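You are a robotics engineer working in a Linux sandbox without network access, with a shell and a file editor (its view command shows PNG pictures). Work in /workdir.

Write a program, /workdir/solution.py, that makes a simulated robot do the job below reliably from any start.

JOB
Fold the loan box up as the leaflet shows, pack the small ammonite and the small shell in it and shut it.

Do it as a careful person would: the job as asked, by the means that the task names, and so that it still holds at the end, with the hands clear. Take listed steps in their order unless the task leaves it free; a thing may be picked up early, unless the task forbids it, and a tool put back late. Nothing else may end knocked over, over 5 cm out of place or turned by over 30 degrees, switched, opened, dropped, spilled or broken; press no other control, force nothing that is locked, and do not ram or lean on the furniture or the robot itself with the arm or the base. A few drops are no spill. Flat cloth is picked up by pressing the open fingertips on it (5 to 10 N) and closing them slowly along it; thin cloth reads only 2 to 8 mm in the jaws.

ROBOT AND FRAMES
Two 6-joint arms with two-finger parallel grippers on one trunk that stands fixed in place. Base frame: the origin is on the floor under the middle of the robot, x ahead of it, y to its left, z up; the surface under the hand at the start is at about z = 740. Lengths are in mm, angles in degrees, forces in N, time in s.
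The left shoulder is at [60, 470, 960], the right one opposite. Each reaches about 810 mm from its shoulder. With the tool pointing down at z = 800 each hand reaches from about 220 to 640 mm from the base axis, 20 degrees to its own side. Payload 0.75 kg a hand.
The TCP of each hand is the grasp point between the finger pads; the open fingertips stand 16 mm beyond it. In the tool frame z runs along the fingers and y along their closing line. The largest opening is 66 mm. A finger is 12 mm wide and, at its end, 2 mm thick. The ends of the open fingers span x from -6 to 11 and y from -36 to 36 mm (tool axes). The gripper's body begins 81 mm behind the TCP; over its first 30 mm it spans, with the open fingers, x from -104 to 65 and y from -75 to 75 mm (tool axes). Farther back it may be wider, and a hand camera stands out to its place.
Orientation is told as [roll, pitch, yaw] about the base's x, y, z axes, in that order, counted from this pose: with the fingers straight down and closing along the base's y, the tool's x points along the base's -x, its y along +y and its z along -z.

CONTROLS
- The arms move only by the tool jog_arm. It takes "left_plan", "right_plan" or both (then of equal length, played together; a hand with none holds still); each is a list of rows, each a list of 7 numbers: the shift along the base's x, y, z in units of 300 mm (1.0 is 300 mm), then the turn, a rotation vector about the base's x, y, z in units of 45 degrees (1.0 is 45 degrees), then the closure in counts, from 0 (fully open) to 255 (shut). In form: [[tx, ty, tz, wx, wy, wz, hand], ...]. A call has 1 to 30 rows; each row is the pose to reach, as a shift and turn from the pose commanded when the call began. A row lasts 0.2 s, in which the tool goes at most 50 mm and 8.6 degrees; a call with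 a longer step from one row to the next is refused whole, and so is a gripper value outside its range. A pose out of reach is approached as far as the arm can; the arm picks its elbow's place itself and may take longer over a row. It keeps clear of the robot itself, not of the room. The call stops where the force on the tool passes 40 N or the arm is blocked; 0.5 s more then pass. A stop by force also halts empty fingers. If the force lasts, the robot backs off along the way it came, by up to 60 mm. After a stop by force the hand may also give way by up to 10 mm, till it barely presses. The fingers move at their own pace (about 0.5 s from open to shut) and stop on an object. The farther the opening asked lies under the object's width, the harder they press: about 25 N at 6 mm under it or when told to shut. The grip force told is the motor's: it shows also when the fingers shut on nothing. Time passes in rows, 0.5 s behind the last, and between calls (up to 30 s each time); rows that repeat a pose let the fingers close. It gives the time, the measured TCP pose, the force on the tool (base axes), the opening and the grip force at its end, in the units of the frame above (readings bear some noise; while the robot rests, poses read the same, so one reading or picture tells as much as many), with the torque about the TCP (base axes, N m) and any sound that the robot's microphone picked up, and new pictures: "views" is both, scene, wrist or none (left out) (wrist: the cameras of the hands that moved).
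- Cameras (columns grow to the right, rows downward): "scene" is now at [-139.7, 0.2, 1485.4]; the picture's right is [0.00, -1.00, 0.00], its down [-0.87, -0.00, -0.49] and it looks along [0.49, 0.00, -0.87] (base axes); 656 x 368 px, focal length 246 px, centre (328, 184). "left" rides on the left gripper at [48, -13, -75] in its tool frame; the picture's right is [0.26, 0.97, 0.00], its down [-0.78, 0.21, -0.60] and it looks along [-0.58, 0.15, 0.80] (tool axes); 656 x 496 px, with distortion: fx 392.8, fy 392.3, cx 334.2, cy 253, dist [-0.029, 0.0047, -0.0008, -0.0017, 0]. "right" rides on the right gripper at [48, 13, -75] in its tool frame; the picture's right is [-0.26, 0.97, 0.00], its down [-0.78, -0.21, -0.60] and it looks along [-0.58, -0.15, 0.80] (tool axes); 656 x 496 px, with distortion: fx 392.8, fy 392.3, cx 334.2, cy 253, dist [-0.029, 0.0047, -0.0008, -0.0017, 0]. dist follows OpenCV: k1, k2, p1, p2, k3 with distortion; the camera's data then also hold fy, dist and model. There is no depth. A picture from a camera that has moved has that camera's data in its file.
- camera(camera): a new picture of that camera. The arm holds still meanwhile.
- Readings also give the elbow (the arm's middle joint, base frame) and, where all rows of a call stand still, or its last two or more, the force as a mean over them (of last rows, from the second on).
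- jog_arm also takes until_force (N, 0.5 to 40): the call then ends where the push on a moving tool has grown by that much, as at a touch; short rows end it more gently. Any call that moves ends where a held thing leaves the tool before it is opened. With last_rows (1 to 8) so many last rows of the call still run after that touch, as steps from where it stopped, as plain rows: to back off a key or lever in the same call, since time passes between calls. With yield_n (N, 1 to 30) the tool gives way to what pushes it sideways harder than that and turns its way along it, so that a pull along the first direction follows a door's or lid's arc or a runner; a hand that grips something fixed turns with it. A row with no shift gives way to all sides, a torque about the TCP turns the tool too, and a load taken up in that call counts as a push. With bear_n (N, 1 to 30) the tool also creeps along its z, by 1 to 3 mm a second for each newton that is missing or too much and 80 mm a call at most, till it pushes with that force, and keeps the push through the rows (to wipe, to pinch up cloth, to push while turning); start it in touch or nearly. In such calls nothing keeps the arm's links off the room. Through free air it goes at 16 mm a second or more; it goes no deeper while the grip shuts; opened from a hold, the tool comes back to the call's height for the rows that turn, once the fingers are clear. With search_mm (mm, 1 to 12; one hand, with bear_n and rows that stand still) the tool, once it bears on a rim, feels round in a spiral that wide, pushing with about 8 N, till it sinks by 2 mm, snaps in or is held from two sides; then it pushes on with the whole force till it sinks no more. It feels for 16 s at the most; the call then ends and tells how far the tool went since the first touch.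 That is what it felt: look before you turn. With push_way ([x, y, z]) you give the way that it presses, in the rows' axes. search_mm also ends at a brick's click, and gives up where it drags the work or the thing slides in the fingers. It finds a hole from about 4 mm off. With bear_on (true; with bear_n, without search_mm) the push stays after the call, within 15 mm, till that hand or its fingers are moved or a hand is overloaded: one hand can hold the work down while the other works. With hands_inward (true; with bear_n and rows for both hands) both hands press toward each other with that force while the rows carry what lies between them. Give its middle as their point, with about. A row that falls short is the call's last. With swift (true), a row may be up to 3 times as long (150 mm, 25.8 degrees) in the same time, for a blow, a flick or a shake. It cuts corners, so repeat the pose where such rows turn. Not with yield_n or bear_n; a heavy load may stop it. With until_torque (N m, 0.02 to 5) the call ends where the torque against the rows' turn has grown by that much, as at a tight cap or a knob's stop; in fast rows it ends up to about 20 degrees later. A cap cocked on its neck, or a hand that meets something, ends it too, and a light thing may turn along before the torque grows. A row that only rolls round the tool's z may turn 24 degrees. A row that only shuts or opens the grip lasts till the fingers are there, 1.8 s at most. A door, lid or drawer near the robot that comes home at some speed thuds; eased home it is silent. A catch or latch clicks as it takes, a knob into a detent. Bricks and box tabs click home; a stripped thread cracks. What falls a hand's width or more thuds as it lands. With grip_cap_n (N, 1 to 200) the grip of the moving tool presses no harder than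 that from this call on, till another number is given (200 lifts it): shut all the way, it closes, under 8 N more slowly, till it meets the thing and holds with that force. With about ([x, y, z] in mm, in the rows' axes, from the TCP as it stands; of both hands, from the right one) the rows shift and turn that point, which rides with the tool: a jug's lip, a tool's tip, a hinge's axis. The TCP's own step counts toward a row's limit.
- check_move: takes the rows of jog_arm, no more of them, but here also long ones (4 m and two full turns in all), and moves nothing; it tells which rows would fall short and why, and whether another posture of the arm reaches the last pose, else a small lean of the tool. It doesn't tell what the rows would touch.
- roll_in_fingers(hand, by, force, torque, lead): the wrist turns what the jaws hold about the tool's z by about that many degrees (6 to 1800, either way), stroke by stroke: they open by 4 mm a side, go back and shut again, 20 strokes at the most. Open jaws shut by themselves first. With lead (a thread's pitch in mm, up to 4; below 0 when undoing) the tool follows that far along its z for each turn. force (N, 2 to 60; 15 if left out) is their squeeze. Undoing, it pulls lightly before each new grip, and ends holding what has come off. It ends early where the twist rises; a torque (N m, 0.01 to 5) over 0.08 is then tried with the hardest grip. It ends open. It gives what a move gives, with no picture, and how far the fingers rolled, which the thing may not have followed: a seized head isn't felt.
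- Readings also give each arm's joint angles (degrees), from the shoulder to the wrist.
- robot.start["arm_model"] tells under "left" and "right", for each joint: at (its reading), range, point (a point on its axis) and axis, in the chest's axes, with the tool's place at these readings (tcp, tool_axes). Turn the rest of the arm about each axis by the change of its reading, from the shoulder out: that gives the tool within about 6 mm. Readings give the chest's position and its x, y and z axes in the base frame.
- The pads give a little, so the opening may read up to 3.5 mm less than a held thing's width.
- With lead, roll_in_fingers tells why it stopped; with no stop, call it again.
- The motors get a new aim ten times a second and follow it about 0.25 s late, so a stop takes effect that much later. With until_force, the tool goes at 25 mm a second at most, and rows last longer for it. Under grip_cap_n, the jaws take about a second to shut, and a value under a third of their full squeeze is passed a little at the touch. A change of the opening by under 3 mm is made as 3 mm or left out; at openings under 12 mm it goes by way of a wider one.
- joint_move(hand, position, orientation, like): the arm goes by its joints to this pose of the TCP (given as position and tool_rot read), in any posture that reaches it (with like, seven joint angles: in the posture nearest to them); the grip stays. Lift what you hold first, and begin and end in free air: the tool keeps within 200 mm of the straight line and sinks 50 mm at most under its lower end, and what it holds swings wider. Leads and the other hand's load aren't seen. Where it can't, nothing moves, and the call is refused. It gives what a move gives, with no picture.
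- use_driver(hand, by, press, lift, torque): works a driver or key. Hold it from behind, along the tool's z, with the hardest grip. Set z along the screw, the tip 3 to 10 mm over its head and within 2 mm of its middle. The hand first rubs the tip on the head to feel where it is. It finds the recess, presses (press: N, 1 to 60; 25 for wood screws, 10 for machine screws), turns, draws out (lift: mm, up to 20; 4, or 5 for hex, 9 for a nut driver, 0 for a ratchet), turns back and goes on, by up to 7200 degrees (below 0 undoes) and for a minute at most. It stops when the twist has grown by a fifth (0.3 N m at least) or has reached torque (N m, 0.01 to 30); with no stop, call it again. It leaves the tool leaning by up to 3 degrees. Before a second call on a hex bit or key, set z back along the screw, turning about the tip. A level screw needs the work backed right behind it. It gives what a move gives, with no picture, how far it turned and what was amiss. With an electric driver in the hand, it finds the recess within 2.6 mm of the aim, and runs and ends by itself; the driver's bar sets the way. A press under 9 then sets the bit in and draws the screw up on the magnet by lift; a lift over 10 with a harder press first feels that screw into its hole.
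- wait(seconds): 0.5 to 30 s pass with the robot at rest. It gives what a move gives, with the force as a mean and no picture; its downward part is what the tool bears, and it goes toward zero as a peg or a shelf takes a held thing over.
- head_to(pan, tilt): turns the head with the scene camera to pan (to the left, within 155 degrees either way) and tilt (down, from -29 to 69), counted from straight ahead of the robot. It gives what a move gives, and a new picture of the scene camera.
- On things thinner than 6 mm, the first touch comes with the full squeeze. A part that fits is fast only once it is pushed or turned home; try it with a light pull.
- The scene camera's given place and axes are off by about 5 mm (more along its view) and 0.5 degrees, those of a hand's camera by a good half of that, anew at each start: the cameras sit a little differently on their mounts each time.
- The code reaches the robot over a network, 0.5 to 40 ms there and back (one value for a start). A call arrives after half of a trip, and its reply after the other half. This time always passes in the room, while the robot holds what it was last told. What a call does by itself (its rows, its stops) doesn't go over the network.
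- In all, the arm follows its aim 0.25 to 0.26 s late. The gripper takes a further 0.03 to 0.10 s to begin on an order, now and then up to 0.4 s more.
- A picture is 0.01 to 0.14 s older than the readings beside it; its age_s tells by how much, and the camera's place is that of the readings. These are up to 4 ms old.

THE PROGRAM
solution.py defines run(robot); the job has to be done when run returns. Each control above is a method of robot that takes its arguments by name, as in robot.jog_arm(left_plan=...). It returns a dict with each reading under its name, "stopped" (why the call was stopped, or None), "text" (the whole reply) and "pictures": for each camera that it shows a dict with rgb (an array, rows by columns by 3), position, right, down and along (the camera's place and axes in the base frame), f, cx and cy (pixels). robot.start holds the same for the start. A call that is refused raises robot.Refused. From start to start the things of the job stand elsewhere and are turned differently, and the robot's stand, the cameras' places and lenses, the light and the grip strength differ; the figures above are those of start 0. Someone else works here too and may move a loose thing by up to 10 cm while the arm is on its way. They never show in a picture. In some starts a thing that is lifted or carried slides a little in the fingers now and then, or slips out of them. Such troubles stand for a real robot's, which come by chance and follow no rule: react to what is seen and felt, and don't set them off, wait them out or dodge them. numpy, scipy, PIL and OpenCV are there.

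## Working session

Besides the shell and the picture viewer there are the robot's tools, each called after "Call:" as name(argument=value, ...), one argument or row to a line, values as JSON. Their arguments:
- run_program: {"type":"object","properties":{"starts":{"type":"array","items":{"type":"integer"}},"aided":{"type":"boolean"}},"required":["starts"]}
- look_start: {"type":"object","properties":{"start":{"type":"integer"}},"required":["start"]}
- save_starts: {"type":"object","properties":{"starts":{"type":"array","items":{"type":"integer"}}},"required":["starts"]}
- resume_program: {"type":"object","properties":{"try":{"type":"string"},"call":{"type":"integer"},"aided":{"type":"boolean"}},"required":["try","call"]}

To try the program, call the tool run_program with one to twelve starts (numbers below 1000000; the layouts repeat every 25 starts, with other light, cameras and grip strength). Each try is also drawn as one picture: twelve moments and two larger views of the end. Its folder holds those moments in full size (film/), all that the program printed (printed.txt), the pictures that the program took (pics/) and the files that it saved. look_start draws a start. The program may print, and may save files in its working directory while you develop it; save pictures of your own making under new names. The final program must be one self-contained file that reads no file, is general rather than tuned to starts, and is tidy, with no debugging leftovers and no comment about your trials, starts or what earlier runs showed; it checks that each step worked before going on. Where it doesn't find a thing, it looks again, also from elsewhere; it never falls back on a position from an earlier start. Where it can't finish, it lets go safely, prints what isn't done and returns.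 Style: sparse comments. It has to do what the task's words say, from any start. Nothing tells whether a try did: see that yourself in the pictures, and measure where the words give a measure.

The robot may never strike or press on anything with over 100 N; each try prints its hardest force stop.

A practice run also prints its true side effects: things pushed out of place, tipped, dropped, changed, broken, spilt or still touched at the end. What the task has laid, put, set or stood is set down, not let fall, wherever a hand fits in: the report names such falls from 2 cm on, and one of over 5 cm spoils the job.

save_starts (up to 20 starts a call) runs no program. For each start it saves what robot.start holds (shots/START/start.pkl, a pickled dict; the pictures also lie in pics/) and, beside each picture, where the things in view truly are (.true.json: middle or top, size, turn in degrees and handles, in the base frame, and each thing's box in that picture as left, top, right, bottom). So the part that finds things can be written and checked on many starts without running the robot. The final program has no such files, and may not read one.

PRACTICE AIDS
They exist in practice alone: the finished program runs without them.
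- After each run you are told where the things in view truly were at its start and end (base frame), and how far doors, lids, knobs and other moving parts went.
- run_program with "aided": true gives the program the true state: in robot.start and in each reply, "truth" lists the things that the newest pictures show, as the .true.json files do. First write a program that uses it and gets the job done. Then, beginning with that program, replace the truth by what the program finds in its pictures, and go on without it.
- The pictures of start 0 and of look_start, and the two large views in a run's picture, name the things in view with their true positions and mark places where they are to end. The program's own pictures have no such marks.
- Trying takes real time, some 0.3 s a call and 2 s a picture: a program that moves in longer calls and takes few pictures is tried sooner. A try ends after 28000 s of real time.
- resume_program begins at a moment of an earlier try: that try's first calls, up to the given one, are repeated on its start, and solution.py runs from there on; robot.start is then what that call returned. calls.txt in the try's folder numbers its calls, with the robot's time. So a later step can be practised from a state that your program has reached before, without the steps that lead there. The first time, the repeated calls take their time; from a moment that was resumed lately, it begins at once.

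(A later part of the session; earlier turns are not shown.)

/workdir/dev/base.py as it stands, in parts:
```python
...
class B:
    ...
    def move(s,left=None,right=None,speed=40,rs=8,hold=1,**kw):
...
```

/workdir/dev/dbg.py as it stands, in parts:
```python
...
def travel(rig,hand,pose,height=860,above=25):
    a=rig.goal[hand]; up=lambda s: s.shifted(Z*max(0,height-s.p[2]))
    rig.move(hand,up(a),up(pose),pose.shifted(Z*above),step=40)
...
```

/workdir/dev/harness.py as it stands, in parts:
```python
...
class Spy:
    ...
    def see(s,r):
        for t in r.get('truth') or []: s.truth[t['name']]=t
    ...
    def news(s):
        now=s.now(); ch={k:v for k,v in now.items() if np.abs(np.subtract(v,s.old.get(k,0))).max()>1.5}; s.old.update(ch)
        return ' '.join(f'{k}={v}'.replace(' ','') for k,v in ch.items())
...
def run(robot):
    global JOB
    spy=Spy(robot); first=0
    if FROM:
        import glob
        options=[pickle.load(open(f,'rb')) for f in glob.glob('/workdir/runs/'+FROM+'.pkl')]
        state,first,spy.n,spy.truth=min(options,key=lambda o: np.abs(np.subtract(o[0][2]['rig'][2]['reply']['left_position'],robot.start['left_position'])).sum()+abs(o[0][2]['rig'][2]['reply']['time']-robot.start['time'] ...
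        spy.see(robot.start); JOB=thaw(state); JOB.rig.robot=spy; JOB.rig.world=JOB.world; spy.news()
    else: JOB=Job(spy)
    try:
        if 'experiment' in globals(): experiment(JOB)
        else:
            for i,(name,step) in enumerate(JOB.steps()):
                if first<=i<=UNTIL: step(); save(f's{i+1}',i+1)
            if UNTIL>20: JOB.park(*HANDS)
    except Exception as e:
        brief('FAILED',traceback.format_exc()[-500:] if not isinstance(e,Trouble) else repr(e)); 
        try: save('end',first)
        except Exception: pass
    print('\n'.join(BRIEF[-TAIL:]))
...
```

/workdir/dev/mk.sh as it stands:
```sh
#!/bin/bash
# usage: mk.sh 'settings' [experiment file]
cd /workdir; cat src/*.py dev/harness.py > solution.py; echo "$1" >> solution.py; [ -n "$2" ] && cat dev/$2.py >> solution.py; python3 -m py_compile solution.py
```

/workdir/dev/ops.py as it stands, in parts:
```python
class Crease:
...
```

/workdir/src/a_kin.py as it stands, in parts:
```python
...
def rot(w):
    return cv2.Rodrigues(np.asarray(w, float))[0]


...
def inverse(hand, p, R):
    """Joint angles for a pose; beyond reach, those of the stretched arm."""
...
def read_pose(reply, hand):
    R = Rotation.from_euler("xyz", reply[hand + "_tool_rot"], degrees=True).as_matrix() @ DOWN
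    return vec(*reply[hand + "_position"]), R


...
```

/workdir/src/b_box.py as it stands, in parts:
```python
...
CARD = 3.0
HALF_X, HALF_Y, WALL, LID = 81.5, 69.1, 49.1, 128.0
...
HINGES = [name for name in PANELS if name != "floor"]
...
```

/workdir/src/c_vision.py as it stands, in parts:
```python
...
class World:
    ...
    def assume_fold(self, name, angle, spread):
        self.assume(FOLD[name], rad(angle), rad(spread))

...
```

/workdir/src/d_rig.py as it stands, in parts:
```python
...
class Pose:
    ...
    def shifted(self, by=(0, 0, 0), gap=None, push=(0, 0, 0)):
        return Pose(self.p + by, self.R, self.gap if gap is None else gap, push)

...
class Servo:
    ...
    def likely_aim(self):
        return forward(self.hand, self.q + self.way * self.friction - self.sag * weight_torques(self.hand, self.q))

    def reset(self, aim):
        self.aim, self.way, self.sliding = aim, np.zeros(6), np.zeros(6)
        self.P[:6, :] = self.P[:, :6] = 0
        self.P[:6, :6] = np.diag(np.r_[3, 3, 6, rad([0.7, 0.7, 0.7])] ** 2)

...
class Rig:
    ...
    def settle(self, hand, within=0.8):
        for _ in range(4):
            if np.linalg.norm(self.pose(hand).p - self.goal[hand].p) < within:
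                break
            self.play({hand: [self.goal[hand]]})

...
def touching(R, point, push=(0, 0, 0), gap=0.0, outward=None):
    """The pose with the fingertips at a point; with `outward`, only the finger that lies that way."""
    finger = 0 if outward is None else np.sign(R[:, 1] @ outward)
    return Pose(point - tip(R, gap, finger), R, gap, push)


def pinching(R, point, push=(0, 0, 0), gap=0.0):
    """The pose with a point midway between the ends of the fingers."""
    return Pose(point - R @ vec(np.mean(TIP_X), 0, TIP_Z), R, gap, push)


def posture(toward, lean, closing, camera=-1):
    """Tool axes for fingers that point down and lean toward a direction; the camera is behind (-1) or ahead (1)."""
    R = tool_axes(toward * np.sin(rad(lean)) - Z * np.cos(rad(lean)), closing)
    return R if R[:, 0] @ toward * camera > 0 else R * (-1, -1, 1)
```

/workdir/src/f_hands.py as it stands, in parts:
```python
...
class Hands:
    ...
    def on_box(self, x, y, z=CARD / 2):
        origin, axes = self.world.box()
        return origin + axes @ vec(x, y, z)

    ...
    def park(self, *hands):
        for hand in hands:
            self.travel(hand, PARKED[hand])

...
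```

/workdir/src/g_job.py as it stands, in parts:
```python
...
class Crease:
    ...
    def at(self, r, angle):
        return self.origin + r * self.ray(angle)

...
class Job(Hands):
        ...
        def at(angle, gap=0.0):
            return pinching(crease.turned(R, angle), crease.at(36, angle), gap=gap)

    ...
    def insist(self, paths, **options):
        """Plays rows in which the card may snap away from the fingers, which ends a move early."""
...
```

```bash
cd /workdir && sed -e 's/ e\[[^]]*\]//g' runs/054_start14/log.txt | cut -c1-190
```

```text
  254 let_go FBE=87 <90.3 63.7 116.0 tab 6.3,1.6 G15.8>  r tip[-0.8 37.9 34.2] F[-2.2 -1.  -2.3] g20.2
  255 experiment  <90.3 63.7 116.0 tab 6.3,1.6 G16.0> 
  256 insist inner=112 box=(359,-2,179) <89.9 63.9 112.2 tab 9.4,1.8 G2.3>  l tip[-50.7 -64.7  19. ] F[-0.1  0.7  2.4] g11.0
  257 insist top=61 inner=100 box=(359,2,179) <88.6 61.3 99.9 tab 22.0,5.1 G1.4>  l tip[-50.4 -64.9  19. ] F[-0.7 -0.4  2.3] g20.4
  258 insist top=66 inner=114 box=(358,-3,179) <90.2 65.5 114.3 tab 6.3,1.5 G18.2>  l tip[-50.5 -64.9  19. ] F[0.9 0.4 0.7] g8.4
  259 insist inner=112 <90.0 65.8 111.8 tab 8.2,1.5 G1.8>  l tip[-50.4 -64.6  18.9] F[-0.2  0.7  3.6] g10.3
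  260 insist top=63 inner=101 box=(358,1,179) <88.7 62.7 100.9 tab 20.1,4.3 G1.8>  l tip[-50.4 -64.5  18.7] F[-0.1  0.4  2.1] g19.0
  261 insist top=71 inner=93 tilt=2 <88.6 71.2 92.9 tab 20.1,3.3 G2.7>  r tip[ 61.9 -64.   52.1] F[ 1.5 -0.2 12.6] g0.0
  262 insist front=88 top=78 inner=86 tilt=0 <88.5 78.5 86.1 tab 19.9,2.4 G0.7>  r tip[ 61.9 -62.2  51.6] F[-0.   3.3 15.2] g0.0
  263 insist top=86 inner=79 <88.7 85.7 78.6 tab 20.3,1.5 G1.4>  r tip[ 62.  -61.7  50.5] F[-1.1 -0.3 19.8] g0.0
  264 insist  <88.7 86.0 78.4 tab 20.2,1.5 G0.7>  r tip[ 62.  -61.8  50.4] F[-1.7  0.7 31.1] g0.0
  265 insist  <88.6 86.0 78.4 tab 20.2,1.5 G0.3>  r tip[ 61.9 -61.7  50.4] F[-1.3  0.5 36.9] g0.0
  266 insist  <88.6 84.7 79.7 tab 20.2,1.7 G1.2>  r tip[ 62.1 -62.   50.8] F[0.2 2.5 4.9] g0.0
  267 insist top=81 inner=86 <88.7 80.9 86.1 tab 17.9,1.5 G5.5>  l tip[-50.7 -65.7  17.9] F[-1.2 -0.1  0.2] g16.8
  268 insist  <88.7 80.9 86.1 tab 17.9,1.5 G5.7>  r tip[ 62.1 -62.2  51.1] F[-1.1  2.1  9.6] g0.0
  269 insist  <88.7 80.9 86.1 tab 17.9,1.5 G5.1>  r tip[ 62.1 -62.2  51.1] F[-1.2  4.2 17.3] g0.0
  270 insist  <88.7 80.9 86.1 tab 17.9,1.5 G5.4>  r tip[ 62.1 -62.1  51.1] F[-1.3 -0.  23.1] g0.0
  271 insist  <88.7 81.0 86.1 tab 17.8,1.4 G5.6>  r tip[ 62.  -62.1  51. ] F[-1.2 -1.2 30. ] g0.0
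  272 insist  <88.7 81.0 86.1 tab 17.8,1.4 G5.6>  r tip[ 61.9 -62.   51. ] F[-1.3  3.  30.9] g0.0
  273 insist top=79 inner=90 <88.8 78.8 89.5 tab 16.8,1.4 G21.8>  l tip[-50.4 -66.2  17.9] F[ 0.3 -2.3  1.2] g15.4 r tip[ 61.9 -62.3  51.2] F[-0.9  3.6 30.6] g0.0
  274 insist top=77 inner=93 <88.9 76.9 92.6 tab 15.7,1.4 G27.9>  l tip[-50.  -66.3  17.9] F[ 2.  -2.7  1.3] g14.4 r tip[ 61.8 -62.3  51.3] F[-0.1  2.8 33.5] g0.0
  275 insist  <88.8 77.3 92.1 tab 15.8,1.4 G0.0>  l tip[-50.5 -65.7  17.9] F[ 0.3  0.  -0.2] g30.5 r tip[ 61.9 -62.3  51.4] F[-0.7  3.2 30.6] g0.0
```

```bash
cd /workdir && python3 - <<'E'
p='dev/harness.py'; s=open(p).read()
s=s.replace("""JOB.rig.world=JOB.world; spy.news()
""","""JOB.rig.world=JOB.world; spy.news()
        if abs(JOB.rig.reply['time']-robot.start['time'])>3:
            JOB.rig.reply=robot.start; JOB.holder=None
            for h,sv in JOB.rig.servo.items(): sv.q=inverse(h,*read_pose(robot.start,h)); sv.way*=0; sv.reset(sv.likely_aim()); JOB.rig.goal[h]=JOB.rig.pose(h)
""")
open(p,'w').write(s)
E
cat > dev/e62.py <<'E'
def experiment(J):
    rig=J.rig; w=J.world
    for name in HINGES:
        if name in ("front", "top", "inner") or name.endswith(("side", "front ear")): w.assume_fold(name, 89, 1)
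    J.see("right"); J.park("right"); J.see("left")
    crease=Crease(w,'front',45); R=posture(X,0,crease.out)
    pose=pinching(R, crease.at(14, 90) - crease.out * 3.4, gap=26)
    J.travel("left",pose.shifted(Z*45)); rig.settle("left",1.5); rig.move("left",pose,step=10)
    top = touching(posture(X, 20, Y) @ rot(-Z * np.pi / 2), J.on_box(62, -63.5, WALL + CARD))
    J.travel("right", top.shifted(Z * 50 - Y * 160))
    rig.move("right", top.shifted(Z * 30 - Y * 90), top.shifted(Z * 10))
    rig.settle("right", 2)
    for _ in range(2):
        for gap,force in ((14,3),(14,7),(0,7),(0,7),(0,13),(0,20),(12,20)):
            J.insist({"left": [rig.goal["left"].shifted(gap=gap)] * 4, "right": [top.shifted(push=-force * Z)]}, grip_cap_n=16)
E
dev/mk.sh 'FROM="052_start14/s6"; TRACE={"insist","seat_tabs","let_go"}; TAIL=1; FINE=True' e62
```

```text
(no output)
```

Call:
resume_program(
  try="052_start14",
  call=271,
  aided=true,
)

```text
start 14: the program ran to its end; ended at 647 s after 25 calls; force stops 0; side effects: loan box roll is still touched; picture: runs/055_start14/film.png
truly, at the start (base frame, mm): loan box middle [275.0, -99.0, 741.0], turned 161.0 degrees; small ammonite middle [335.0, 208.0, 751.0], turned -67.0 degrees; loan box inside top [275.0, -100.0, 743.0], turned 161.0 degrees; small shell middle [407.0, 313.0, 751.0], turned -27.0 degrees; loan box left side middle [375.0, -134.0, 741.0], turned to -0.0 degrees (shut 90.0, open 0.0); loan box left front ear middle [407.0, -44.0, 741.0], turned to -0.0 degrees (shut 90.0, open 0.0); loan box front wall middle [306.0, -10.0, 741.0], turned to -0.0 degrees (shut 90.0, open 0.0); loan box wall top middle [316.0, 16.0, 741.0], turned to -0.0 degrees (shut 90.0, open 0.0); loan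 box inner wall middle [325.0, 42.0, 741.0], turned to 0.0 degrees (shut 90.0, open 0.0); loan box left back ear middle [344.0, -222.0, 741.0], turned to 0.0 degrees (shut 90.0, open 0.0); loan box back wall middle [244.0, -187.0, 741.0], turned to -0.0 degrees (shut 90.0, open 0.0); loan box left lid wing middle [304.0, -305.0, 741.0], turned to 0.0 degrees (shut 90.0, open 0.0); loan box lid middle [215.0, -271.0, 741.0], turned to -0.0 degrees (shut 90.0, open 0.0); box leaflet middle [693.0, -71.0, 873.0], turned -78.0 degrees; loan box lid flap middle [187.0, -350.0, 741.0], turned to 0.0 degrees (shut 90.0, open 0.0)
truly, at the end (base frame, mm): loan box middle [360.0, -4.0, 742.0], turned 179.0 degrees; small ammonite middle [322.0, 267.0, 751.0], turned -67.0 degrees; loan box inside top [360.0, -6.0, 743.0], turned 179.0 degrees; small shell middle [407.0, 313.0, 751.0], turned -27.0 degrees; loan box right front ear middle [309.0, 63.0, 766.0], turned to 89.6 degrees (shut 90.0, open 0.0); loan box inner wall middle [361.0, 58.0, 767.0], turned to 91.6 degrees (shut 90.0, open 0.0); loan box front wall middle [362.0, 65.0, 766.0], turned to 89.5 degrees (shut 90.0, open 0.0); loan box wall top middle [362.0, 62.0, 791.0], turned to 87.6 degrees (shut 90.0, open 0.0); loan box left side middle [442.0, -6.0, 766.0], turned to 89.1 degrees (shut 90.0, open 0.0); loan box right side middle [278.0, -2.0, 766.0], turned to 89.1 degrees (shut 90.0, open 0.0); loan box left back ear middle [413.0, -72.0, 767.0], turned to 87.0 degrees (shut 90.0, open 0.0); loan box right back ear middle [304.0, -70.0, 767.0], turned to 87.0 degrees (shut 90.0, open 0.0); loan box back wall middle [358.0, -98.0, 742.0], turned to -0.2 degrees (shut 90.0, open 0.0); loan box lid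 middle [355.0, -186.0, 742.0], turned to 0.1 degrees (shut 90.0, open 0.0); loan box left lid wing middle [451.0, -191.0, 742.0], turned to 0.1 degrees (shut 90.0, open 0.0); loan box right lid wing middle [260.0, -187.0, 742.0], turned to 0.1 degrees (shut 90.0, open 0.0)
truly, parts that move: loan box left side turns from 90 (shut) to 0 (open) degrees: -0 at the start, -0 to 139.9 on the way, 89.1 at the end; loan box left front ear turns from 90 (shut) to 0 (open) degrees: -0 at the start, -11.3 to 147.4 on the way, 89.6 at the end; loan box front wall turns from 90 (shut) to 0 (open) degrees: -0 at the start, -2.4 to 91 on the way, 89.5 at the end; loan box wall top turns from 90 (shut) to 0 (open) degrees: -0 at the start, -0.1 to 87.6 on the way, 87.6 at the end; loan box inner wall turns from 90 (shut) to 0 (open) degrees: 0 at the start, 0 to 114.6 on the way, 91.6 at the end; loan box left back ear turns from 90 (shut) to 0 (open) degrees: 0 at the start, -11.2 to 148.9 on the way, 87 at the end; loan box back wall turns from 90 (shut) to 0 (open) degrees: -0 at the start, -1.3 to 0.7 on the way, -0.2 at the end; loan box left lid wing turns from 90 (shut) to 0 (open) degrees: 0 at the start, 0 to 0.1 on the way, 0.1 at the end
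   [249] heard: click, click
```

```bash
cd /workdir && sed -e 's/ e\[[^]]*\]//g' runs/055_start14/log.txt | cut -c1-190
```

```text
  232 travel  <89.7 69.9 107.5 tab 8.6,1.1 G0.0> 
 see233 r 30 ok 214 214 2 box[3.9 7.2] 1.0 top=89~3(70) inner=89~3(108) FBE=91~3(87)
  234 travel NS=88 NFE=90 <89.7 69.9 107.5 tab 8.6,1.1 G0.0> 
  235 travel  <89.7 69.9 107.5 tab 8.6,1.1 G0.1> 
 see236 l 30 ok 303 302 0 box[4.  7.1] 0.9 top=89~3(70) inner=89~3(108) FBE=91~2(87)
  237 travel  <89.7 69.9 107.5 tab 8.6,1.1 G0.1> 
  238 experiment  <89.7 69.9 107.5 tab 8.6,1.1 G0.1> 
  239 experiment  <89.7 69.9 107.5 tab 8.6,1.1 G0.1> 
  240 travel  <89.7 69.9 107.5 tab 8.6,1.1 G0.1> 
  241 experiment  <89.7 69.9 107.5 tab 8.6,1.1 G0.1> 
  242 experiment  <89.7 69.9 107.5 tab 8.6,1.1 G0.0> 
  243 insist tilt=3 <89.7 70.0 107.4 tab 8.6,1.1 G0.0>  l tip[-44.5 -66.8  11.6] F[ 1.7 -1.1  0.5] g15.6 r tip[ 63.3 -64.7  52.3] F[ 0.8 -0.3  9.1] g0.0
  244 insist tilt=1 <89.6 70.1 107.1 tab 8.8,1.1 G0.1>  l tip[-44.5 -66.8  11.6] F[ 0.8 -1.4  0.5] g15.6 r tip[ 63.  -63.3  52.2] F[ 1.   5.5 12.3] g0.0
  245 insist  <89.9 70.9 109.2 tab 6.2,0.9 G20.9>  l tip[-44.4 -68.2  11.4] F[ 1.8 -2.2  0.3] g8.4 r tip[ 62.9 -63.1  52. ] F[ 1.3  5.2 12.1] g0.0
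  246 insist  <89.9 70.9 109.2 tab 6.2,0.9 G21.4>  l tip[-44.4 -68.2  11.4] F[ 1.8 -2.   0.6] g8.4 r tip[ 63.  -63.2  52. ] F[ 1.3  3.7 11.4] g0.0
  247 insist box=(360,-4,179) <89.9 71.4 108.8 tab 6.2,0.8 G20.6>  l tip[-44.5 -68.4  11.4] F[ 1.2 -2.4  1.8] g8.4 r tip[ 62.9 -63.4  52. ] F[ 1.4  0.1 18.7] g0.0
  248 insist top=72 <89.9 72.2 108.0 tab 6.2,0.8 G21.0>  l tip[-44.5 -68.4  11.3] F[ 1.4 -0.8 -0.2] g8.4 r tip[ 62.9 -63.4  51.8] F[ 0.6  3.2 28. ] g0.0
   [249] heard: click, click
  249 insist top=87 inner=92 <89.4 87.0 92.2 tab 7.4,-0.9 G0.1>  l tip[-44.1 -68.7  11.2] F[ 2.1 -2.6  0.5] g12.5 r tip[ 62.9 -62.6  50.4] F[-0.5  3.  23.1] g0.0
  250 insist  <89.4 87.0 92.1 tab 7.5,-0.9 G0.0>  l tip[-44.  -68.7  11.2] F[ 1.4 -1.2  0.7] g12.5 r tip[ 63.  -62.9  50.6] F[1.2 3.4 5.8] g0.0
  251 insist  <89.4 87.0 92.1 tab 7.5,-0.9 G0.1>  l tip[-44.  -68.7  11.2] F[ 1.6 -1.4  1.3] g12.5 r tip[ 63.  -62.7  50.6] F[-0.8  0.9  9.3] g0.0
  252 insist  <89.5 87.3 93.3 tab 6.2,-0.9 G15.0>  l tip[-44.2 -68.6  11.1] F[ 1.2 -0.4  4.2] g8.6 r tip[ 62.9 -62.6  50.4] F[-0.1  1.1  7.7] g0.0
  253 insist  <89.5 87.3 93.3 tab 6.2,-0.9 G14.8>  l tip[-44.2 -68.6  11.1] F[ 1.4 -1.8  3.2] g8.6 r tip[ 62.9 -62.7  50.4] F[-0.   0.3  8. ] g0.0
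  254 insist  <89.5 87.3 93.3 tab 6.2,-0.9 G15.0>  l tip[-44.3 -68.6  11.1] F[ 1.1 -1.6  0.7] g8.6 r tip[ 62.8 -62.7  50.3] F[-0.7  1.5 17.3] g0.0
  255 insist  <89.5 87.3 93.3 tab 6.2,-0.9 G15.7>  l tip[-44.3 -68.5  11.1] F[ 2.3 -1.5  0.9] g8.6 r tip[ 62.7 -62.7  50.3] F[-0.6  1.1 23.7] g0.0
  256 insist  <89.5 87.6 91.6 tab 7.4,-0.9 G0.1>  l tip[-45.3 -67.6  11. ] F[-1.6 -0.   0.2] g11.8 r tip[ 62.8 -62.7  50.3] F[-1.5  1.6 22.5] g0.0
```

```bash
cd /workdir && ls && wc -l src/*.py && cat src/g_job.py
```

```text
__pycache__
dev
m.png
m2.png
mosaic.png
old
pics
runs
shots
solution.py
src
start0
  110 src/a_kin.py
  103 src/b_box.py
  313 src/c_vision.py
  203 src/d_rig.py
   56 src/e_space.py
  224 src/f_hands.py
  572 src/g_job.py
 1581 total
# ---------------------------------------------------------------- the job

class Crease:
    """A hinge as it lies now; angles count from its parent's plane, in degrees."""

    def __init__(self, world, name, along=0.0, beyond=0.0):
        panel = PANELS[name]
        R, t = world.frames()[panel.parent]
        self.out, self.up = R @ panel.outward, R[:, 2]
        self.axis = np.cross(self.out, self.up)
        self.origin = t + R @ panel.pivot + along * self.axis + beyond * self.out

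    def ray(self, angle):
        return self.out * np.cos(rad(angle)) + self.up * np.sin(rad(angle))

    def at(self, r, angle):
        return self.origin + r * self.ray(angle)

    def turned(self, R, angle):
        return rot(self.axis * rad(angle)) @ R


FLAT_SPOTS = [(0, y) for y in (-150, -95, -30, 30, 95, 150, 210, 265)] + [
    (x, y) for x in (-105, 105) for y in (-95, 0, 95)] + [(x, y) for x in (-55, 55) for y in (-145, 150, 220)]
TRAY_SPOTS = [(0, 30), (0, 200)]
FAR_PLACE, NEAR_PLACE = 345, 397
TRAY_Y, LID_Y = 10, 115
SEATS = (-36, -6), (36, -6)
SHELF = vec(380, 270, TABLE + FOSSIL_HEIGHT / 2)


class Job(Hands):
    def steps(self):
        return [("find the box", self.find_box), ("clear a space for folding", self.clear_space),
                ("lay the blank straight", self.lay_straight), ("raise the sides", self.raise_sides),
                ("fold the ears in", self.fold_ears), ("raise the front wall", self.raise_front),
                ("lock the front wall", self.lock_front), ("raise the lid's wings and flap", self.raise_wings),
                ("pack the fossils", self.pack), ("shut the lid", self.shut)]

    def scene_views(self):
        """Pictures from the head, first straight ahead and then to the sides."""
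        self.let_go()
        self.park(*HANDS)
        for pan in (0, 25, -25):
            yield View("scene", self.rig.robot.head_to(pan=pan, tilt=61), self.rig.reply)

    def find_box(self):
        for _ in retries(3, "the blank is not to be seen"):
            for view in self.scene_views():
                self.world.assume_box(15, self.world.find_box(view, self.world.x, 300, np.pi)[1][PLANAR])
                if self.world.update(view):
                    break
            if min(self.calibrate(hand, 7) for hand in HANDS) >= 4:
                return

    def lay_straight(self):
        self.see("right", (0, 40))
        self.arrange(FAR_PLACE, TRAY_Y - 15, FLAT_SPOTS, 30)
        self.park("left")
        for hand in reversed(HANDS):
            self.calibrate(hand, 7)

    # ------------------------------------------------------------ fossils

    def fossils(self, count):
        """Where the fossils on the mat lie, as the head sees them."""
        found = []
        for view in self.scene_views():
            found = max(found, find_fossils(self.world, view)[:count], key=len)
            if len(found) == count:
                break
        return found

    def clear_space(self):
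        """Sets the fossils to the left of where the box is folded."""
        for _ in retries(8, "the fossils are in the way"):
            fossils = self.fossils(2)
            if len(fossils) < 2:
                continue
            fossils.sort(key=lambda fossil: fossil[1])
            if fossils[0][1] > SHELF[1] - 28:
                return
            with self.attempt():
                self.set_aside(*fossils)

    def grasps(self, fossil, others):
        """The hands and poses that can take a fossil, the most upright first."""
        for lean in (0, 12, 24, 36, 45):
            for hand in HANDS:
                if hand == "right" and lean < 24:
                    continue
                toward = level(fossil - shoulder(hand))
                for turn in (0, 30, -30, 60, -60, 90, -90):
                    heading = rot(Z * rad(turn)) @ toward
                    R = posture(heading, lean, np.cross(Z, heading))
                    pose = pinching(R, fossil + R[:, 2] * 6, gap=OPEN)
                    if (self.reaches(hand, pose) and PLATFORM.distance(hand_points(pose)) > 12
                            and all(hand_blocks(pose).distance(other[None]) > 34 for other in others)):
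                        yield hand, pose

    def pick(self, fossil, others):
        """Takes a fossil after a last look from just above it; gives the hand and the fossil's middle, or None."""
        for _ in range(3):
            hand, pose = next(self.grasps(fossil, others), (None, None))
            if not hand:
                raise Trouble("a fossil is out of reach")
            self.travel(hand, pose.shifted(-pose.R[:, 2] * 70))
            seen = [f for f in find_fossils(self.world, self.rig.view(hand)) if np.linalg.norm(f - fossil) < 40]
            if not seen:
                return None
            shift, fossil = seen[0] - fossil, seen[0]
            if np.linalg.norm(shift) < 20:
                break
        pose = pose.shifted(shift)
        self.rig.move(hand, pose.shifted(-pose.R[:, 2] * 30))
        self.rig.settle(hand, 2)
        self.rig.push(hand, pose, step=10)
        if self.rig.pose(hand).p[2] < pose.p[2] + 7 and 16 < self.rig.grip(hand, 0, 7, grip_cap_n=15) < 57:
            return hand, fossil
        self.withdraw(hand)
        return None

    def set_down(self, hand, pose):
        width = self.rig.pose(hand).gap
        self.rig.move(hand, pose.shifted(Z * 8), step=15)
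        self.rig.settle(hand, 2)
        self.rig.push(hand, pose.shifted(-Z), step=4)
        self.rig.grip(hand, min(OPEN, width + 12), 4, grip_cap_n=200)
        self.rig.move(hand, self.rig.goal[hand].shifted(Z * 70), step=15)

    def set_aside(self, fossil, other):
        taken = self.pick(fossil, [other])
        if not taken:
            return
        hand, fossil = taken
        held, frames = self.rig.goal[hand], self.world.frames()
        card = [Blocks(PANELS[name].bounds, t, R) for name, (R, t) in frames.items()]
        spots = [vec(x, y, fossil[2]) for x in range(290, 541, 10) for y in range(-100, 281, 10)]
        for spot in sorted(spots, key=lambda spot: np.linalg.norm((spot - SHELF) * (0.1, 1, 0))):
            pose = held.shifted(spot - fossil)
            if (np.linalg.norm(spot - other) > 95 and min(piece.distance(spot[None]) for piece in card) > 45
                    and self.reaches(hand, pose) and PLATFORM.distance(hand_points(pose)) > 12):
                self.rig.move(hand, held.shifted(Z * 30), pose.shifted(Z * 30), step=20)
                self.set_down(hand, pose)
                return
        self.set_down(hand, held)

    # ------------------------------------------------------------ folding with a fingertip

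    def edge_posture(self, hand, crease, lean, camera):
        """Fingers that open across a crease, tilted so that only the outer one reaches the table."""
        toward = crease.axis * np.sign(crease.axis @ (crease.origin - shoulder(hand)))
        return crease.turned(posture(toward, lean, crease.out, camera), -9)

    def pry(self, hand, R, crease, span, force, to=60):
        """Presses a fingertip against the edge of a flat panel and lifts the panel by friction."""
        rig, holder = self.rig, self.holder[0]

        def edge(angle, push=0.0, lift=0.0, off=0.0, up=-1.0):
            point = crease.at(span + off, angle) + Z * up
            return touching(R, point, lift * crease.ray(angle + 90) - push * crease.ray(angle), OPEN, crease.out)

        self.travel(hand, edge(0, off=8, up=4))
        rig.settle(hand)
        rig.play({hand: [edge(0, 0, -7, off=6)] * 2}, free=False)
        arc = [edge(0, force * k, lift) for k, lift in ((0.25, -6), (0.5, -5), (0.8, -4), (1, -4), (1, -2))]
        arc += [edge(angle, force, 4 * min(1, angle / 15)) for angle in range(3, to + 1, 3)]
        rig.play({hand: arc, holder: [self.brace(crease.out * force * k) for k in (0.1, 0.25, 0.4, 0.55)]}, free=False)
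        rig.play({hand: [edge(to, force * k, 3) for k in (0.65, 0.3, 0)] + [edge(to - 5, off=13)] * 2,
                  holder: [self.brace(crease.out * force * k) for k in (0.35, 0.15, 0)]}, free=False)

    def sweep(self, hand, R, crease, span, start, to, force, r, tilt=0.0):
        """Pushes a raised panel over with the outer finger, holds it there and lets it spring back."""
        def ride(angle, force):
            if angle > 60:
                return touching(crease.turned(R, -np.interp(angle, (90, 140), (0, tilt))),
                                crease.at(r, angle) - crease.ray(angle + 90) * CARD / 2, crease.ray(angle + 90) * force,
                                np.interp(angle, (60, 90, 130), (OPEN, 40, 14)), crease.out)
            depth = min(16, span * np.sin(rad(angle)) - 3)
            return touching(R, crease.at(span, angle) - crease.ray(80) * depth,
                            crease.ray(155) * force / np.sin(rad(min(90, angle + 25))), OPEN, crease.out)

        def arc(a, b, force):
            return [ride(angle, force) for angle in np.linspace(a, b, int(abs(b - a) / 10) + 2)]

        beside = ride(start, 0).shifted(crease.out * 12)
        if np.linalg.norm(self.rig.goal[hand].p - beside.p) > 110:
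            self.travel(hand, beside.shifted(Z * 20))
        self.rig.move(hand, beside, step=10)
        self.rig.push(hand, *arc(start, to, force))
        self.rig.robot.wait(seconds=5)
        self.rig.push(hand, *arc(to, 0.5 * to, 0))
        self.rig.move(hand, self.rig.goal[hand].shifted(Z * 45 + crease.out * 5))

    def fold(self, name, holding, to, least, force, lean, camera=-1, along=0.0, tilt=0.0):
        """Folds a panel up with the right hand, so far over that it springs back to about `least` degrees or more."""
        panel, world = PANELS[name], self.world
        spot = panel.pivot[:2] * (0.5, 0.9)
        ears = [ear for ear in HINGES if PANELS[ear].parent == name]
        for n in retries(6, f"the {name} does not stay up"):
            with self.attempt():
                if not self.holder or n == 0:
                    self.hold("left", *holding)
                    self.see("right", spot, [name])
                crease, angle = Crease(world, name, along), world.angle(name)
                R = self.edge_posture("right", crease, lean, camera)
                if angle < 20:
                    self.pry("right", R, crease, panel.span, 17 + n)
                self.sweep("right", R, crease, panel.span, max(20, angle - 10), to, force, 0.75 * panel.span, tilt)
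            world.assume_fold(name, 0.59 * to, 35)
            for ear in ears:
                world.assume_fold(ear, -1, 4)
            self.see("right", spot, [name], ears, least)
            if world.angle(name) - world.doubt(name) > least - n:
                return
            if world.angle(name) > 0.45 * to:
                to, force = to + 2, force + 1

    def raise_sides(self):
        self.fold("far side", (45, -15, 24, 43), 145, 77, 5.5, 24)
        self.arrange(NEAR_PLACE, TRAY_Y, TRAY_SPOTS, 20)
        self.fold("near side", (-45, -15, 24, 43), 145, 77, 5.5, 20)

    # ------------------------------------------------------------ ears

    def turn_ear(self, hand, name):
        """Pinches an ear from above and turns it well past its place."""
        world, rig, side = self.world, self.rig, PANELS[name].parent
        world.assume_fold(side, 86, 5)
        crease, start = Crease(world, name), max(0, world.angle(name))
        R = tool_axes(-crease.axis * np.sign(crease.axis[2]), crease.up)

        def at(angle, gap=0.0):
            return pinching(crease.turned(R, angle), crease.at(36, angle), gap=gap)

        def roll(angle):
            return abs(world.joints(hand, at(angle).p, at(angle).R)[5])

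        if roll(75) > np.pi / 2:
            R = R * (-1, -1, 1)
        self.travel(hand, at(start, 40).shifted(Z * 35))
        rig.settle(hand, 1.5)
        rig.move(hand, at(start, 40), step=10)
        if rig.grip(hand, 0, 6, grip_cap_n=16) > 0.8:
            rig.play({hand: [at(angle) for angle in np.linspace(start, 150, 22)]}, free=False)
            rig.robot.wait(seconds=5)
            rig.play({hand: [at(angle) for angle in np.linspace(150, 88, 10)]}, free=False)
        rig.grip(hand, 26, 3, grip_cap_n=200)
        rig.move(hand, rig.goal[hand].shifted(Z * 50))

    def fold_ears(self):
        self.arrange(FAR_PLACE + 5, TRAY_Y - 5, TRAY_SPOTS, 20)
        for end, hand, y in (("back", "right", -150), ("front", "left", 120)):
            self.let_go()
            for name in (f"far {end} ear", f"near {end} ear"):
                for _ in retries(4, f"the {name} does not stay in"):
                    with self.attempt():
                        if not self.holder:
                            self.hold(OTHER[hand], 0, y, 12)
                            self.see(hand)
                        self.turn_ear(hand, name)
                    self.world.assume_fold(name, 86, 30)
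                    self.see(hand, check=[name])
                    if self.world.angle(name) > 55:
                        self.world.assume_fold(name, 86, 3)
                        break

    # ------------------------------------------------------------ front wall

    def raise_front(self):
        world = self.world
        for n in retries(5, "the front wall does not stay up"):
            with self.attempt():
                if not self.holder or n == 0:
                    self.hold("right", 0, 40, 22, 45)
                    self.see("left", (0, -60))
                crease = Crease(world, "front")
                R = self.edge_posture("left", crease, 0, -1)
                if world.angle("front") + world.angle("inner") < 8:
                    self.pry("left", R, Crease(world, "front", beyond=52.4), 50.8, 16 + n, 54)
                self.sweep("left", R, crease, 101, 7, 92, 2.5 + 0.5 * n, 86)
            for name, angle, spread in (("front", 41, 18), ("top", 4, 3), ("inner", 16, 8)):
                world.assume_fold(name, angle, spread)
            self.see("left", (0, -90), ["front", "inner"], ["top"])
            if world.angle("front") > 25:
                return

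    def bend_rim(self, crease, R):
        """Pinches the front wall where its rim begins, and creases the rim."""
        world, rig, hand = self.world, self.rig, "left"
        start = world.angle("front"), world.angle("top") + world.angle("inner") / 2

        def at(wall, rim, force=0.0, gap=0.0, back=0.0):
            point = crease.at(WALL, wall) + crease.ray(wall + rim) * (2 + back)
            return pinching(crease.turned(R, wall + rim - 90), point, -force * crease.ray(wall + 70), gap)

        self.travel(hand, at(*start, gap=44, back=70))
        rig.move(hand, at(*start, gap=44), step=12)
        rig.settle(hand, 1.5)
        if rig.grip(hand, 0, 6) > 0.8:
            rig.push(hand, at(30, 45, 4), at(12, 85, 6), at(8, 102, 6), step=9)
            rig.robot.wait(seconds=5)
            rig.push(hand, at(22, 85, 3), at(35, 66))
        rig.grip(hand, 30, 3)
        rig.move(hand, rig.goal[hand].shifted(-rig.goal[hand].R[:, 2] * 75), step=20)

    def roll_rim(self, crease, R):
        """The outer finger stands the front wall up; the inner one rolls the rim over the ears, and both squeeze."""
        rig, hand, start = self.rig, "left", self.world.angle("front")

        def outer(wall, r, tilt, gap=OPEN, inward=0.0, down=0.0):
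            point = crease.at(r, wall) - crease.ray(wall + 90) * CARD / 2
            return touching(crease.turned(R, -tilt), point, inward * crease.ray(wall + 90) - down * Z, gap, crease.out)

        self.travel(hand, outer(start - 12, 75, 45).shifted(Z * 15))
        rig.move(hand, outer(start - 12, 62, 45), outer(start - 12, 42, 45), step=10)
        rig.push(hand, *(outer(wall, 42, 45, inward=2.5) for wall in np.linspace(start, 89, 6)), step=10)
        for row in ((42, 42, 52, 2, 0), (41, 28, 48, 2, 1), (40, 12, 43, 0, 3), (38, 2, 40, 0, 4), (29, 0, 36, 0, 4),
                    (21, 0, 30, 0, 4), (12, 0, 24, 0, 3), (8, 0, 14, 0, 2)):
            self.insist({hand: rig.path(hand, [outer(89, *row)], 5)})
        self.insist({hand: [pinching(R, crease.at(8, 90) - crease.out * 3.4, -2 * Z)] * 6}, grip_cap_n=12)

    def insist(self, paths, **options):
        """Plays rows in which the card may snap away from the fingers, which ends a move early."""
        for _ in range(3):
            holding = {self.holder[0]: [self.holder[1]]} if self.holder else {}
            try:
                return self.rig.play({**holding, **paths}, free=False, **options)
            except Stopped as stop:
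                if "left the tool" not in str(stop):
                    raise
                paths = {hand: path[-1:] * 3 for hand, path in paths.items()}

    def seat_tabs(self):
        """With the wall squeezed by the left hand, the right one presses its tabs into the floor."""
        rig = self.rig
        self.let_go()
        top = touching(posture(X, 20, Y) @ rot(-Z * np.pi / 2), self.on_box(62, -63.5, WALL + CARD))
        rig.move("right", rig.goal["right"].shifted(Z * 50), top.shifted(Z * 30 - Y * 90), top.shifted(Z * 10))
        rig.settle("right", 1.2)
        for force in (6, 12, 18):
            self.insist({"right": [top.shifted(push=-force * Z)] * 2})
        for gap in (12, 16, 30):
            self.insist({"left": [rig.goal["left"].shifted(gap=gap)] * 3, "right": [rig.goal["right"]]}, grip_cap_n=200)
        rig.push("right", top, top.shifted(Z * 25), top.shifted(Z * 50 - Y * 160), step=15)
        rig.move("left", rig.goal["left"].shifted(Z * 70), step=15)

    def lock_front(self):
        world = self.world
        for _ in retries(4, "the tabs of the front wall do not catch"):
            clicks = self.rig.clicks
            with self.attempt():
                if not self.holder:
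                    self.hold("right", 0, 40, 22, 45)
                    self.see("left", (0, -60))
                crease = Crease(world, "front", 45)
                R = posture(X, 0, crease.out)
                if world.angle("top") + world.angle("inner") < 55:
                    self.bend_rim(crease, R)
                    for name, angle, spread in (("front", 27, 10), ("top", 50, 15), ("inner", 14, 5)):
                        world.assume_fold(name, angle, spread)
                    self.see("left", (0, -90), ["front"], ["top", "inner"])
                    crease = Crease(world, "front", 45)
                self.roll_rim(crease, R)
                self.seat_tabs()
            if self.rig.clicks > clicks:
                for name in HINGES:
                    if name in ("front", "top", "inner") or name.endswith(("side", "front ear")):
                        world.assume_fold(name, 90, 1)
                self.see("left")
                return
            for name, angle, spread in (("front", 52, 20), ("top", 45, 15), ("inner", 50, 20)):
                world.assume_fold(name, angle, spread)
            self.see("left", (0, -60), ["front"], ["top", "inner"])

    # ------------------------------------------------------------ lid

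    def raise_wings(self):
        """The wings are to stand upright; the flap is to keep the spring with which it holds the lid shut."""
        self.arrange(NEAR_PLACE, LID_Y, TRAY_SPOTS, 20)
        self.fold("near wing", (-32, 174, 24, 30, 1), 160, 88, 3.5, 18, 1, -8)
        self.fold("flap", (0, 148, 24, 30, 1), 96, 45, 3, 0, tilt=14)
        self.arrange(FAR_PLACE, LID_Y, TRAY_SPOTS, 20)
        self.fold("far wing", (32, 174, 24, 30, 1), 160, 88, 3.5, 25, 1, 8)

    def stow(self, fossil, others, spot):
        """Carries a fossil low to the front wall, lifts it over and sets it on the floor of the box."""
        taken = self.pick(fossil, others)
        if not taken:
            return
        hand, fossil = taken
        held, axes = self.rig.goal[hand], self.world.box()[1]
        closing = held.R[:, 1] @ axes
        turn = np.arctan(closing[0] / closing[1])

        def over(y, z):
            middle = self.on_box(spot[0], y, z + FOSSIL_HEIGHT / 2)
            return Pose(middle + rot(Z * turn) @ (held.p - fossil), rot(Z * turn) @ held.R, 0)

        if not self.reaches(hand, over(spot[1], 0)):
            turn -= np.pi * np.sign(turn)
        self.rig.move(hand, held.shifted(Z * 25), over(-135, 25), over(-108, 60), over(-28, 60), over(spot[1], 35), step=20)
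        self.set_down(hand, over(spot[1], CARD / 2))

    def nudge(self, fossil, spot):
        """Slides a fossil over the floor of the box under the fingertips."""
        R, top = posture(-Y, 10, X, 1), Z * FOSSIL_HEIGHT / 2
        a, b = (touching(R, point + top, gap=8) for point in (fossil, self.on_box(*spot, CARD + FOSSIL_HEIGHT / 2)))
        self.travel("left", a.shifted(Z * 10))
        self.rig.push("left", a, *(s.shifted(push=-4 * Z) for s in (a, a, b)), b, b.shifted(Z * 40), step=5)

    def contents(self):
        """Where the fossils in the box lie, as seen from straight above."""
        self.see("left")
        self.travel("left", self.facing("left", posture(-Y, 26, X, 1), self.on_box(0, 0), 250, 0.19))
        view = self.rig.view("left")
        self.take_in(view)
        return find_packed(self.world, view)[:2]

    def pack(self):
        """The fossils are to lie clear of the walls, along which the wings and the flap go down."""
        count = 0
        for _ in retries(10, "a fossil is not in the box"):
            loose = self.fossils(2 - count) if count < 2 else []
            packed = self.contents()
            origin, axes = self.world.box()
            astray = [fossil for fossil in packed if (np.abs((fossil - origin) @ axes)[:2] > (47, 27)).any()]
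            if len(packed) == 2 and not astray:
                return
            count, loose = len(packed), astray or loose[:2 - len(packed)]
            if loose:
                others = [fossil for fossil in packed + loose if fossil is not loose[0]]
                spot = max(SEATS, key=lambda spot: min(np.linalg.norm(self.on_box(*spot) - point) for point in
                                                       [*others, 2 * origin - loose[0]]))
                with self.attempt():
                    if astray:
                        self.nudge(loose[0], spot)
                    else:
                        self.stow(loose[0], others, spot)
                        count += 1

    def lift_lid(self):
        """Lifts the lid by its flap, so that it stays a little off the table."""
        world, rig = self.world, self.rig
        self.hold("left", 0, 45, 18, 25, 1)
        self.see("right", (0, 185), ["flap"])
        crease, flap = Crease(world, "back"), world.angle("flap")
        R = posture(X, 0, crease.out)

        def at(angle, gap=0.0, pull=0.0):
            return pinching(crease.turned(R, flap - 90 + 0.95 * angle), crease.at(WALL + LID, angle) + 12 * crease.ray(flap + angle),
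                            pull * (crease.ray(angle) + 0.3 * crease.ray(angle + 90)), gap)

        self.travel("right", at(0, 30).shifted(45 * crease.ray(flap)))
        rig.move("right", at(0, 30), step=12)
        rig.settle("right", 1.5)
        if rig.grip("right", 0) > 0.8:
            rig.play({"right": [at(angle, pull=min(4, 1 + angle)) for angle in range(0, 40, 3)]}, free=False)
            rig.robot.wait(seconds=5)
            rig.play({"right": [at(angle) for angle in range(36, 15, -4)]}, free=False)
        self.withdraw("right")
        world.assume_fold("back", 14, 8)
        self.see("right", (0, 140), ["back"])

    def swing_lid(self):
        """While the left hand holds the front wall, a right fingertip swings the lid over and keeps it there."""
        world, rig = self.world, self.rig
        self.hold("left", 0, -70, 16, 25, 1, WALL + CARD / 2)
        crease, back, lid = Crease(world, "back"), world.angle("back"), world.angle("lid")
        rig.push("left", self.brace(4 * crease.out))

        def behind(back, lid, r=108, force=1.2, lean=45):
            R, slope = posture(-crease.out, lean, crease.axis), back + lid
            point = crease.at(WALL, back) + r * crease.ray(slope) - crease.ray(slope + 90) * CARD / 2
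            corner = R @ vec(np.interp(slope, (120, 150), TIP_X), 0, TIP_Z)
            return Pose(point - corner, R, 0, force * crease.ray(slope + 90))

        if back < 30:
            self.travel("right", behind(4, 0, 185, 0))
            rig.move("right", behind(4, 0, 130, 0), behind(6, 0, 120, 0), behind(20, 0, 118), step=12)
        else:
            self.travel("right", behind(back - 12, lid, force=0))
        rig.push("right", *(behind(angle, max(lid, 5), 114) for angle in range(30, 81, 10) if angle > back),
                 *(behind(90, angle) for angle in range(10, 51, 10) if angle > lid), behind(89, max(lid, 50)), step=12)
        (_, holding), self.holder = self.holder, None
        rig.push("left", holding.shifted(), holding.shifted(Z * 10 - crease.out * 15), holding.shifted(Z * 15 - crease.out * 110), step=12)
        rig.push("right", behind(90, 57, 100, lean=42), behind(90, 66, 100, lean=40), behind(90, 66, 66, 2, 56), step=6)
        for name, angle, spread in (("back", 90, 1), ("lid", 68, 4), ("flap", world.angle("flap"), 6)):
            world.assume_fold(name, angle, spread)

    def tuck_flap(self):
        """The left hand takes the lid's corner and squeezes the flap in; the right one backs the box meanwhile."""
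        world, rig = self.world, self.rig
        self.see("left", (0, -30), check=["lid", "flap"])
        crease, start, R = Crease(world, "back"), world.angle("flap"), rig.goal["right"].R

        def on_lid(lid, r, off=0.0):
            return crease.at(WALL, 90) + r * crease.ray(90 + lid) - (CARD / 2 + off) * crease.ray(180 + lid)

        def spanning(inner, outer, push=0 * Z):
            pointing = np.cross(inner - outer, crease.axis)
            R = tool_axes(-pointing * np.sign(pointing[2]), inner - outer)
            return pinching(R if R[0, 0] < 0 else R * (-1, -1, 1), (inner + outer) / 2, push, np.linalg.norm(inner - outer))

        def corner(lid, flap, squeeze=0.0, down=0.0, off=(0, 0)):
            slope = 90 + lid + flap
            outer = on_lid(lid, LID, -CARD / 2) + 24 * crease.ray(slope) - (CARD / 2 + off[1]) * crease.ray(slope + 90)
            return spanning(on_lid(lid, LID - 22, off[0]), outer, squeeze * crease.ray(slope + 90) - down * Z)

        def backing(off, height=32, force=0.0):
            point = crease.at(height, 90) + crease.out * (CARD / 2 + off)
            return Pose(point - R @ vec(TIP_X[0], 0, TIP_Z), R, 0, -force * crease.out)

        def level_with_wall(lid, force):
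            return spanning(on_lid(lid, LID - 24), on_lid(lid, LID - 24) - 32 * crease.out, -force * Z)

        self.travel("left", corner(66, start, off=(25, 25)).shifted(-8 * crease.out, 50))
        rig.move("left", corner(66, start, off=(3, 8)), step=8)
        rig.settle("left")
        rig.push("left", corner(67, start, down=1.2, off=(0, 3)))
        rig.move("right", rig.goal["right"].shifted(30 * (Z + crease.out)), backing(25, 80), backing(15), backing(2), step=15)
        rig.settle("right")
        flaps = np.linspace(start, 103, 9)
        forces = np.interp(flaps, (55, 95), (0, 3.5))
        self.insist({"left": [corner(67, flap, force, 1.5) for flap, force in zip(flaps, forces)],
                     "right": [backing(0, force=force) for force in forces]})
        self.insist({"left": [corner(lid, 103 - (lid - 70) * 0.8, 3, 2.5) for lid in range(68, 78)]})
        self.insist({"left": rig.path("left", [level_with_wall(77, 2.5)], 6), "right": [backing(0), backing(3)]})
        self.insist({"left": [level_with_wall(lid, 3) for lid in range(78, 91, 2)] + [level_with_wall(90, 8)] * 2})
        rig.robot.wait(seconds=8)
        rig.push("left", level_with_wall(90, 0), level_with_wall(90, 0).shifted(Z * 40), step=6)
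        rig.move("right", backing(40, 45), backing(90, 120))

    def press_lid(self):
        self.hold("left", 0, -45, 10, 25, 1, WALL + CARD)
        self.rig.robot.wait(seconds=8)
        self.let_go()

    def shut(self):
        world = self.world
        for _ in retries(6, "the lid does not stay shut"):
            with self.attempt():
                if world.angle("back") < 8:
                    self.lift_lid()
                    continue
                if world.angle("back") > 80 and world.angle("lid") > 74:
                    self.press_lid()
                else:
                    self.swing_lid()
                    self.tuck_flap()
            for name, angle, spread in (("back", 80, 20), ("lid", 80, 20), ("flap", 85, 2)):
                world.assume_fold(name, angle, spread)
            self.see("left", measure=["back", "lid"], enough=85)
            if world.angle("back") > 84 and world.angle("lid") > 85:
                return
            if world.angle("lid") <= 74:
                world.assume_fold("flap", 54, 6)


def run(robot):
    job = Job(robot)
    steps = job.steps()
    try:
        while steps:
            steps[0][1]()
            steps.pop(0)
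    except (Trouble, robot.Refused) as trouble:
        print(f"Stopped: {trouble}. Not done: " + "; ".join(name for name, _ in steps) + ".")
    with suppress(Trouble, robot.Refused):
        if steps:
            job.release()
        job.park(*HANDS)
```

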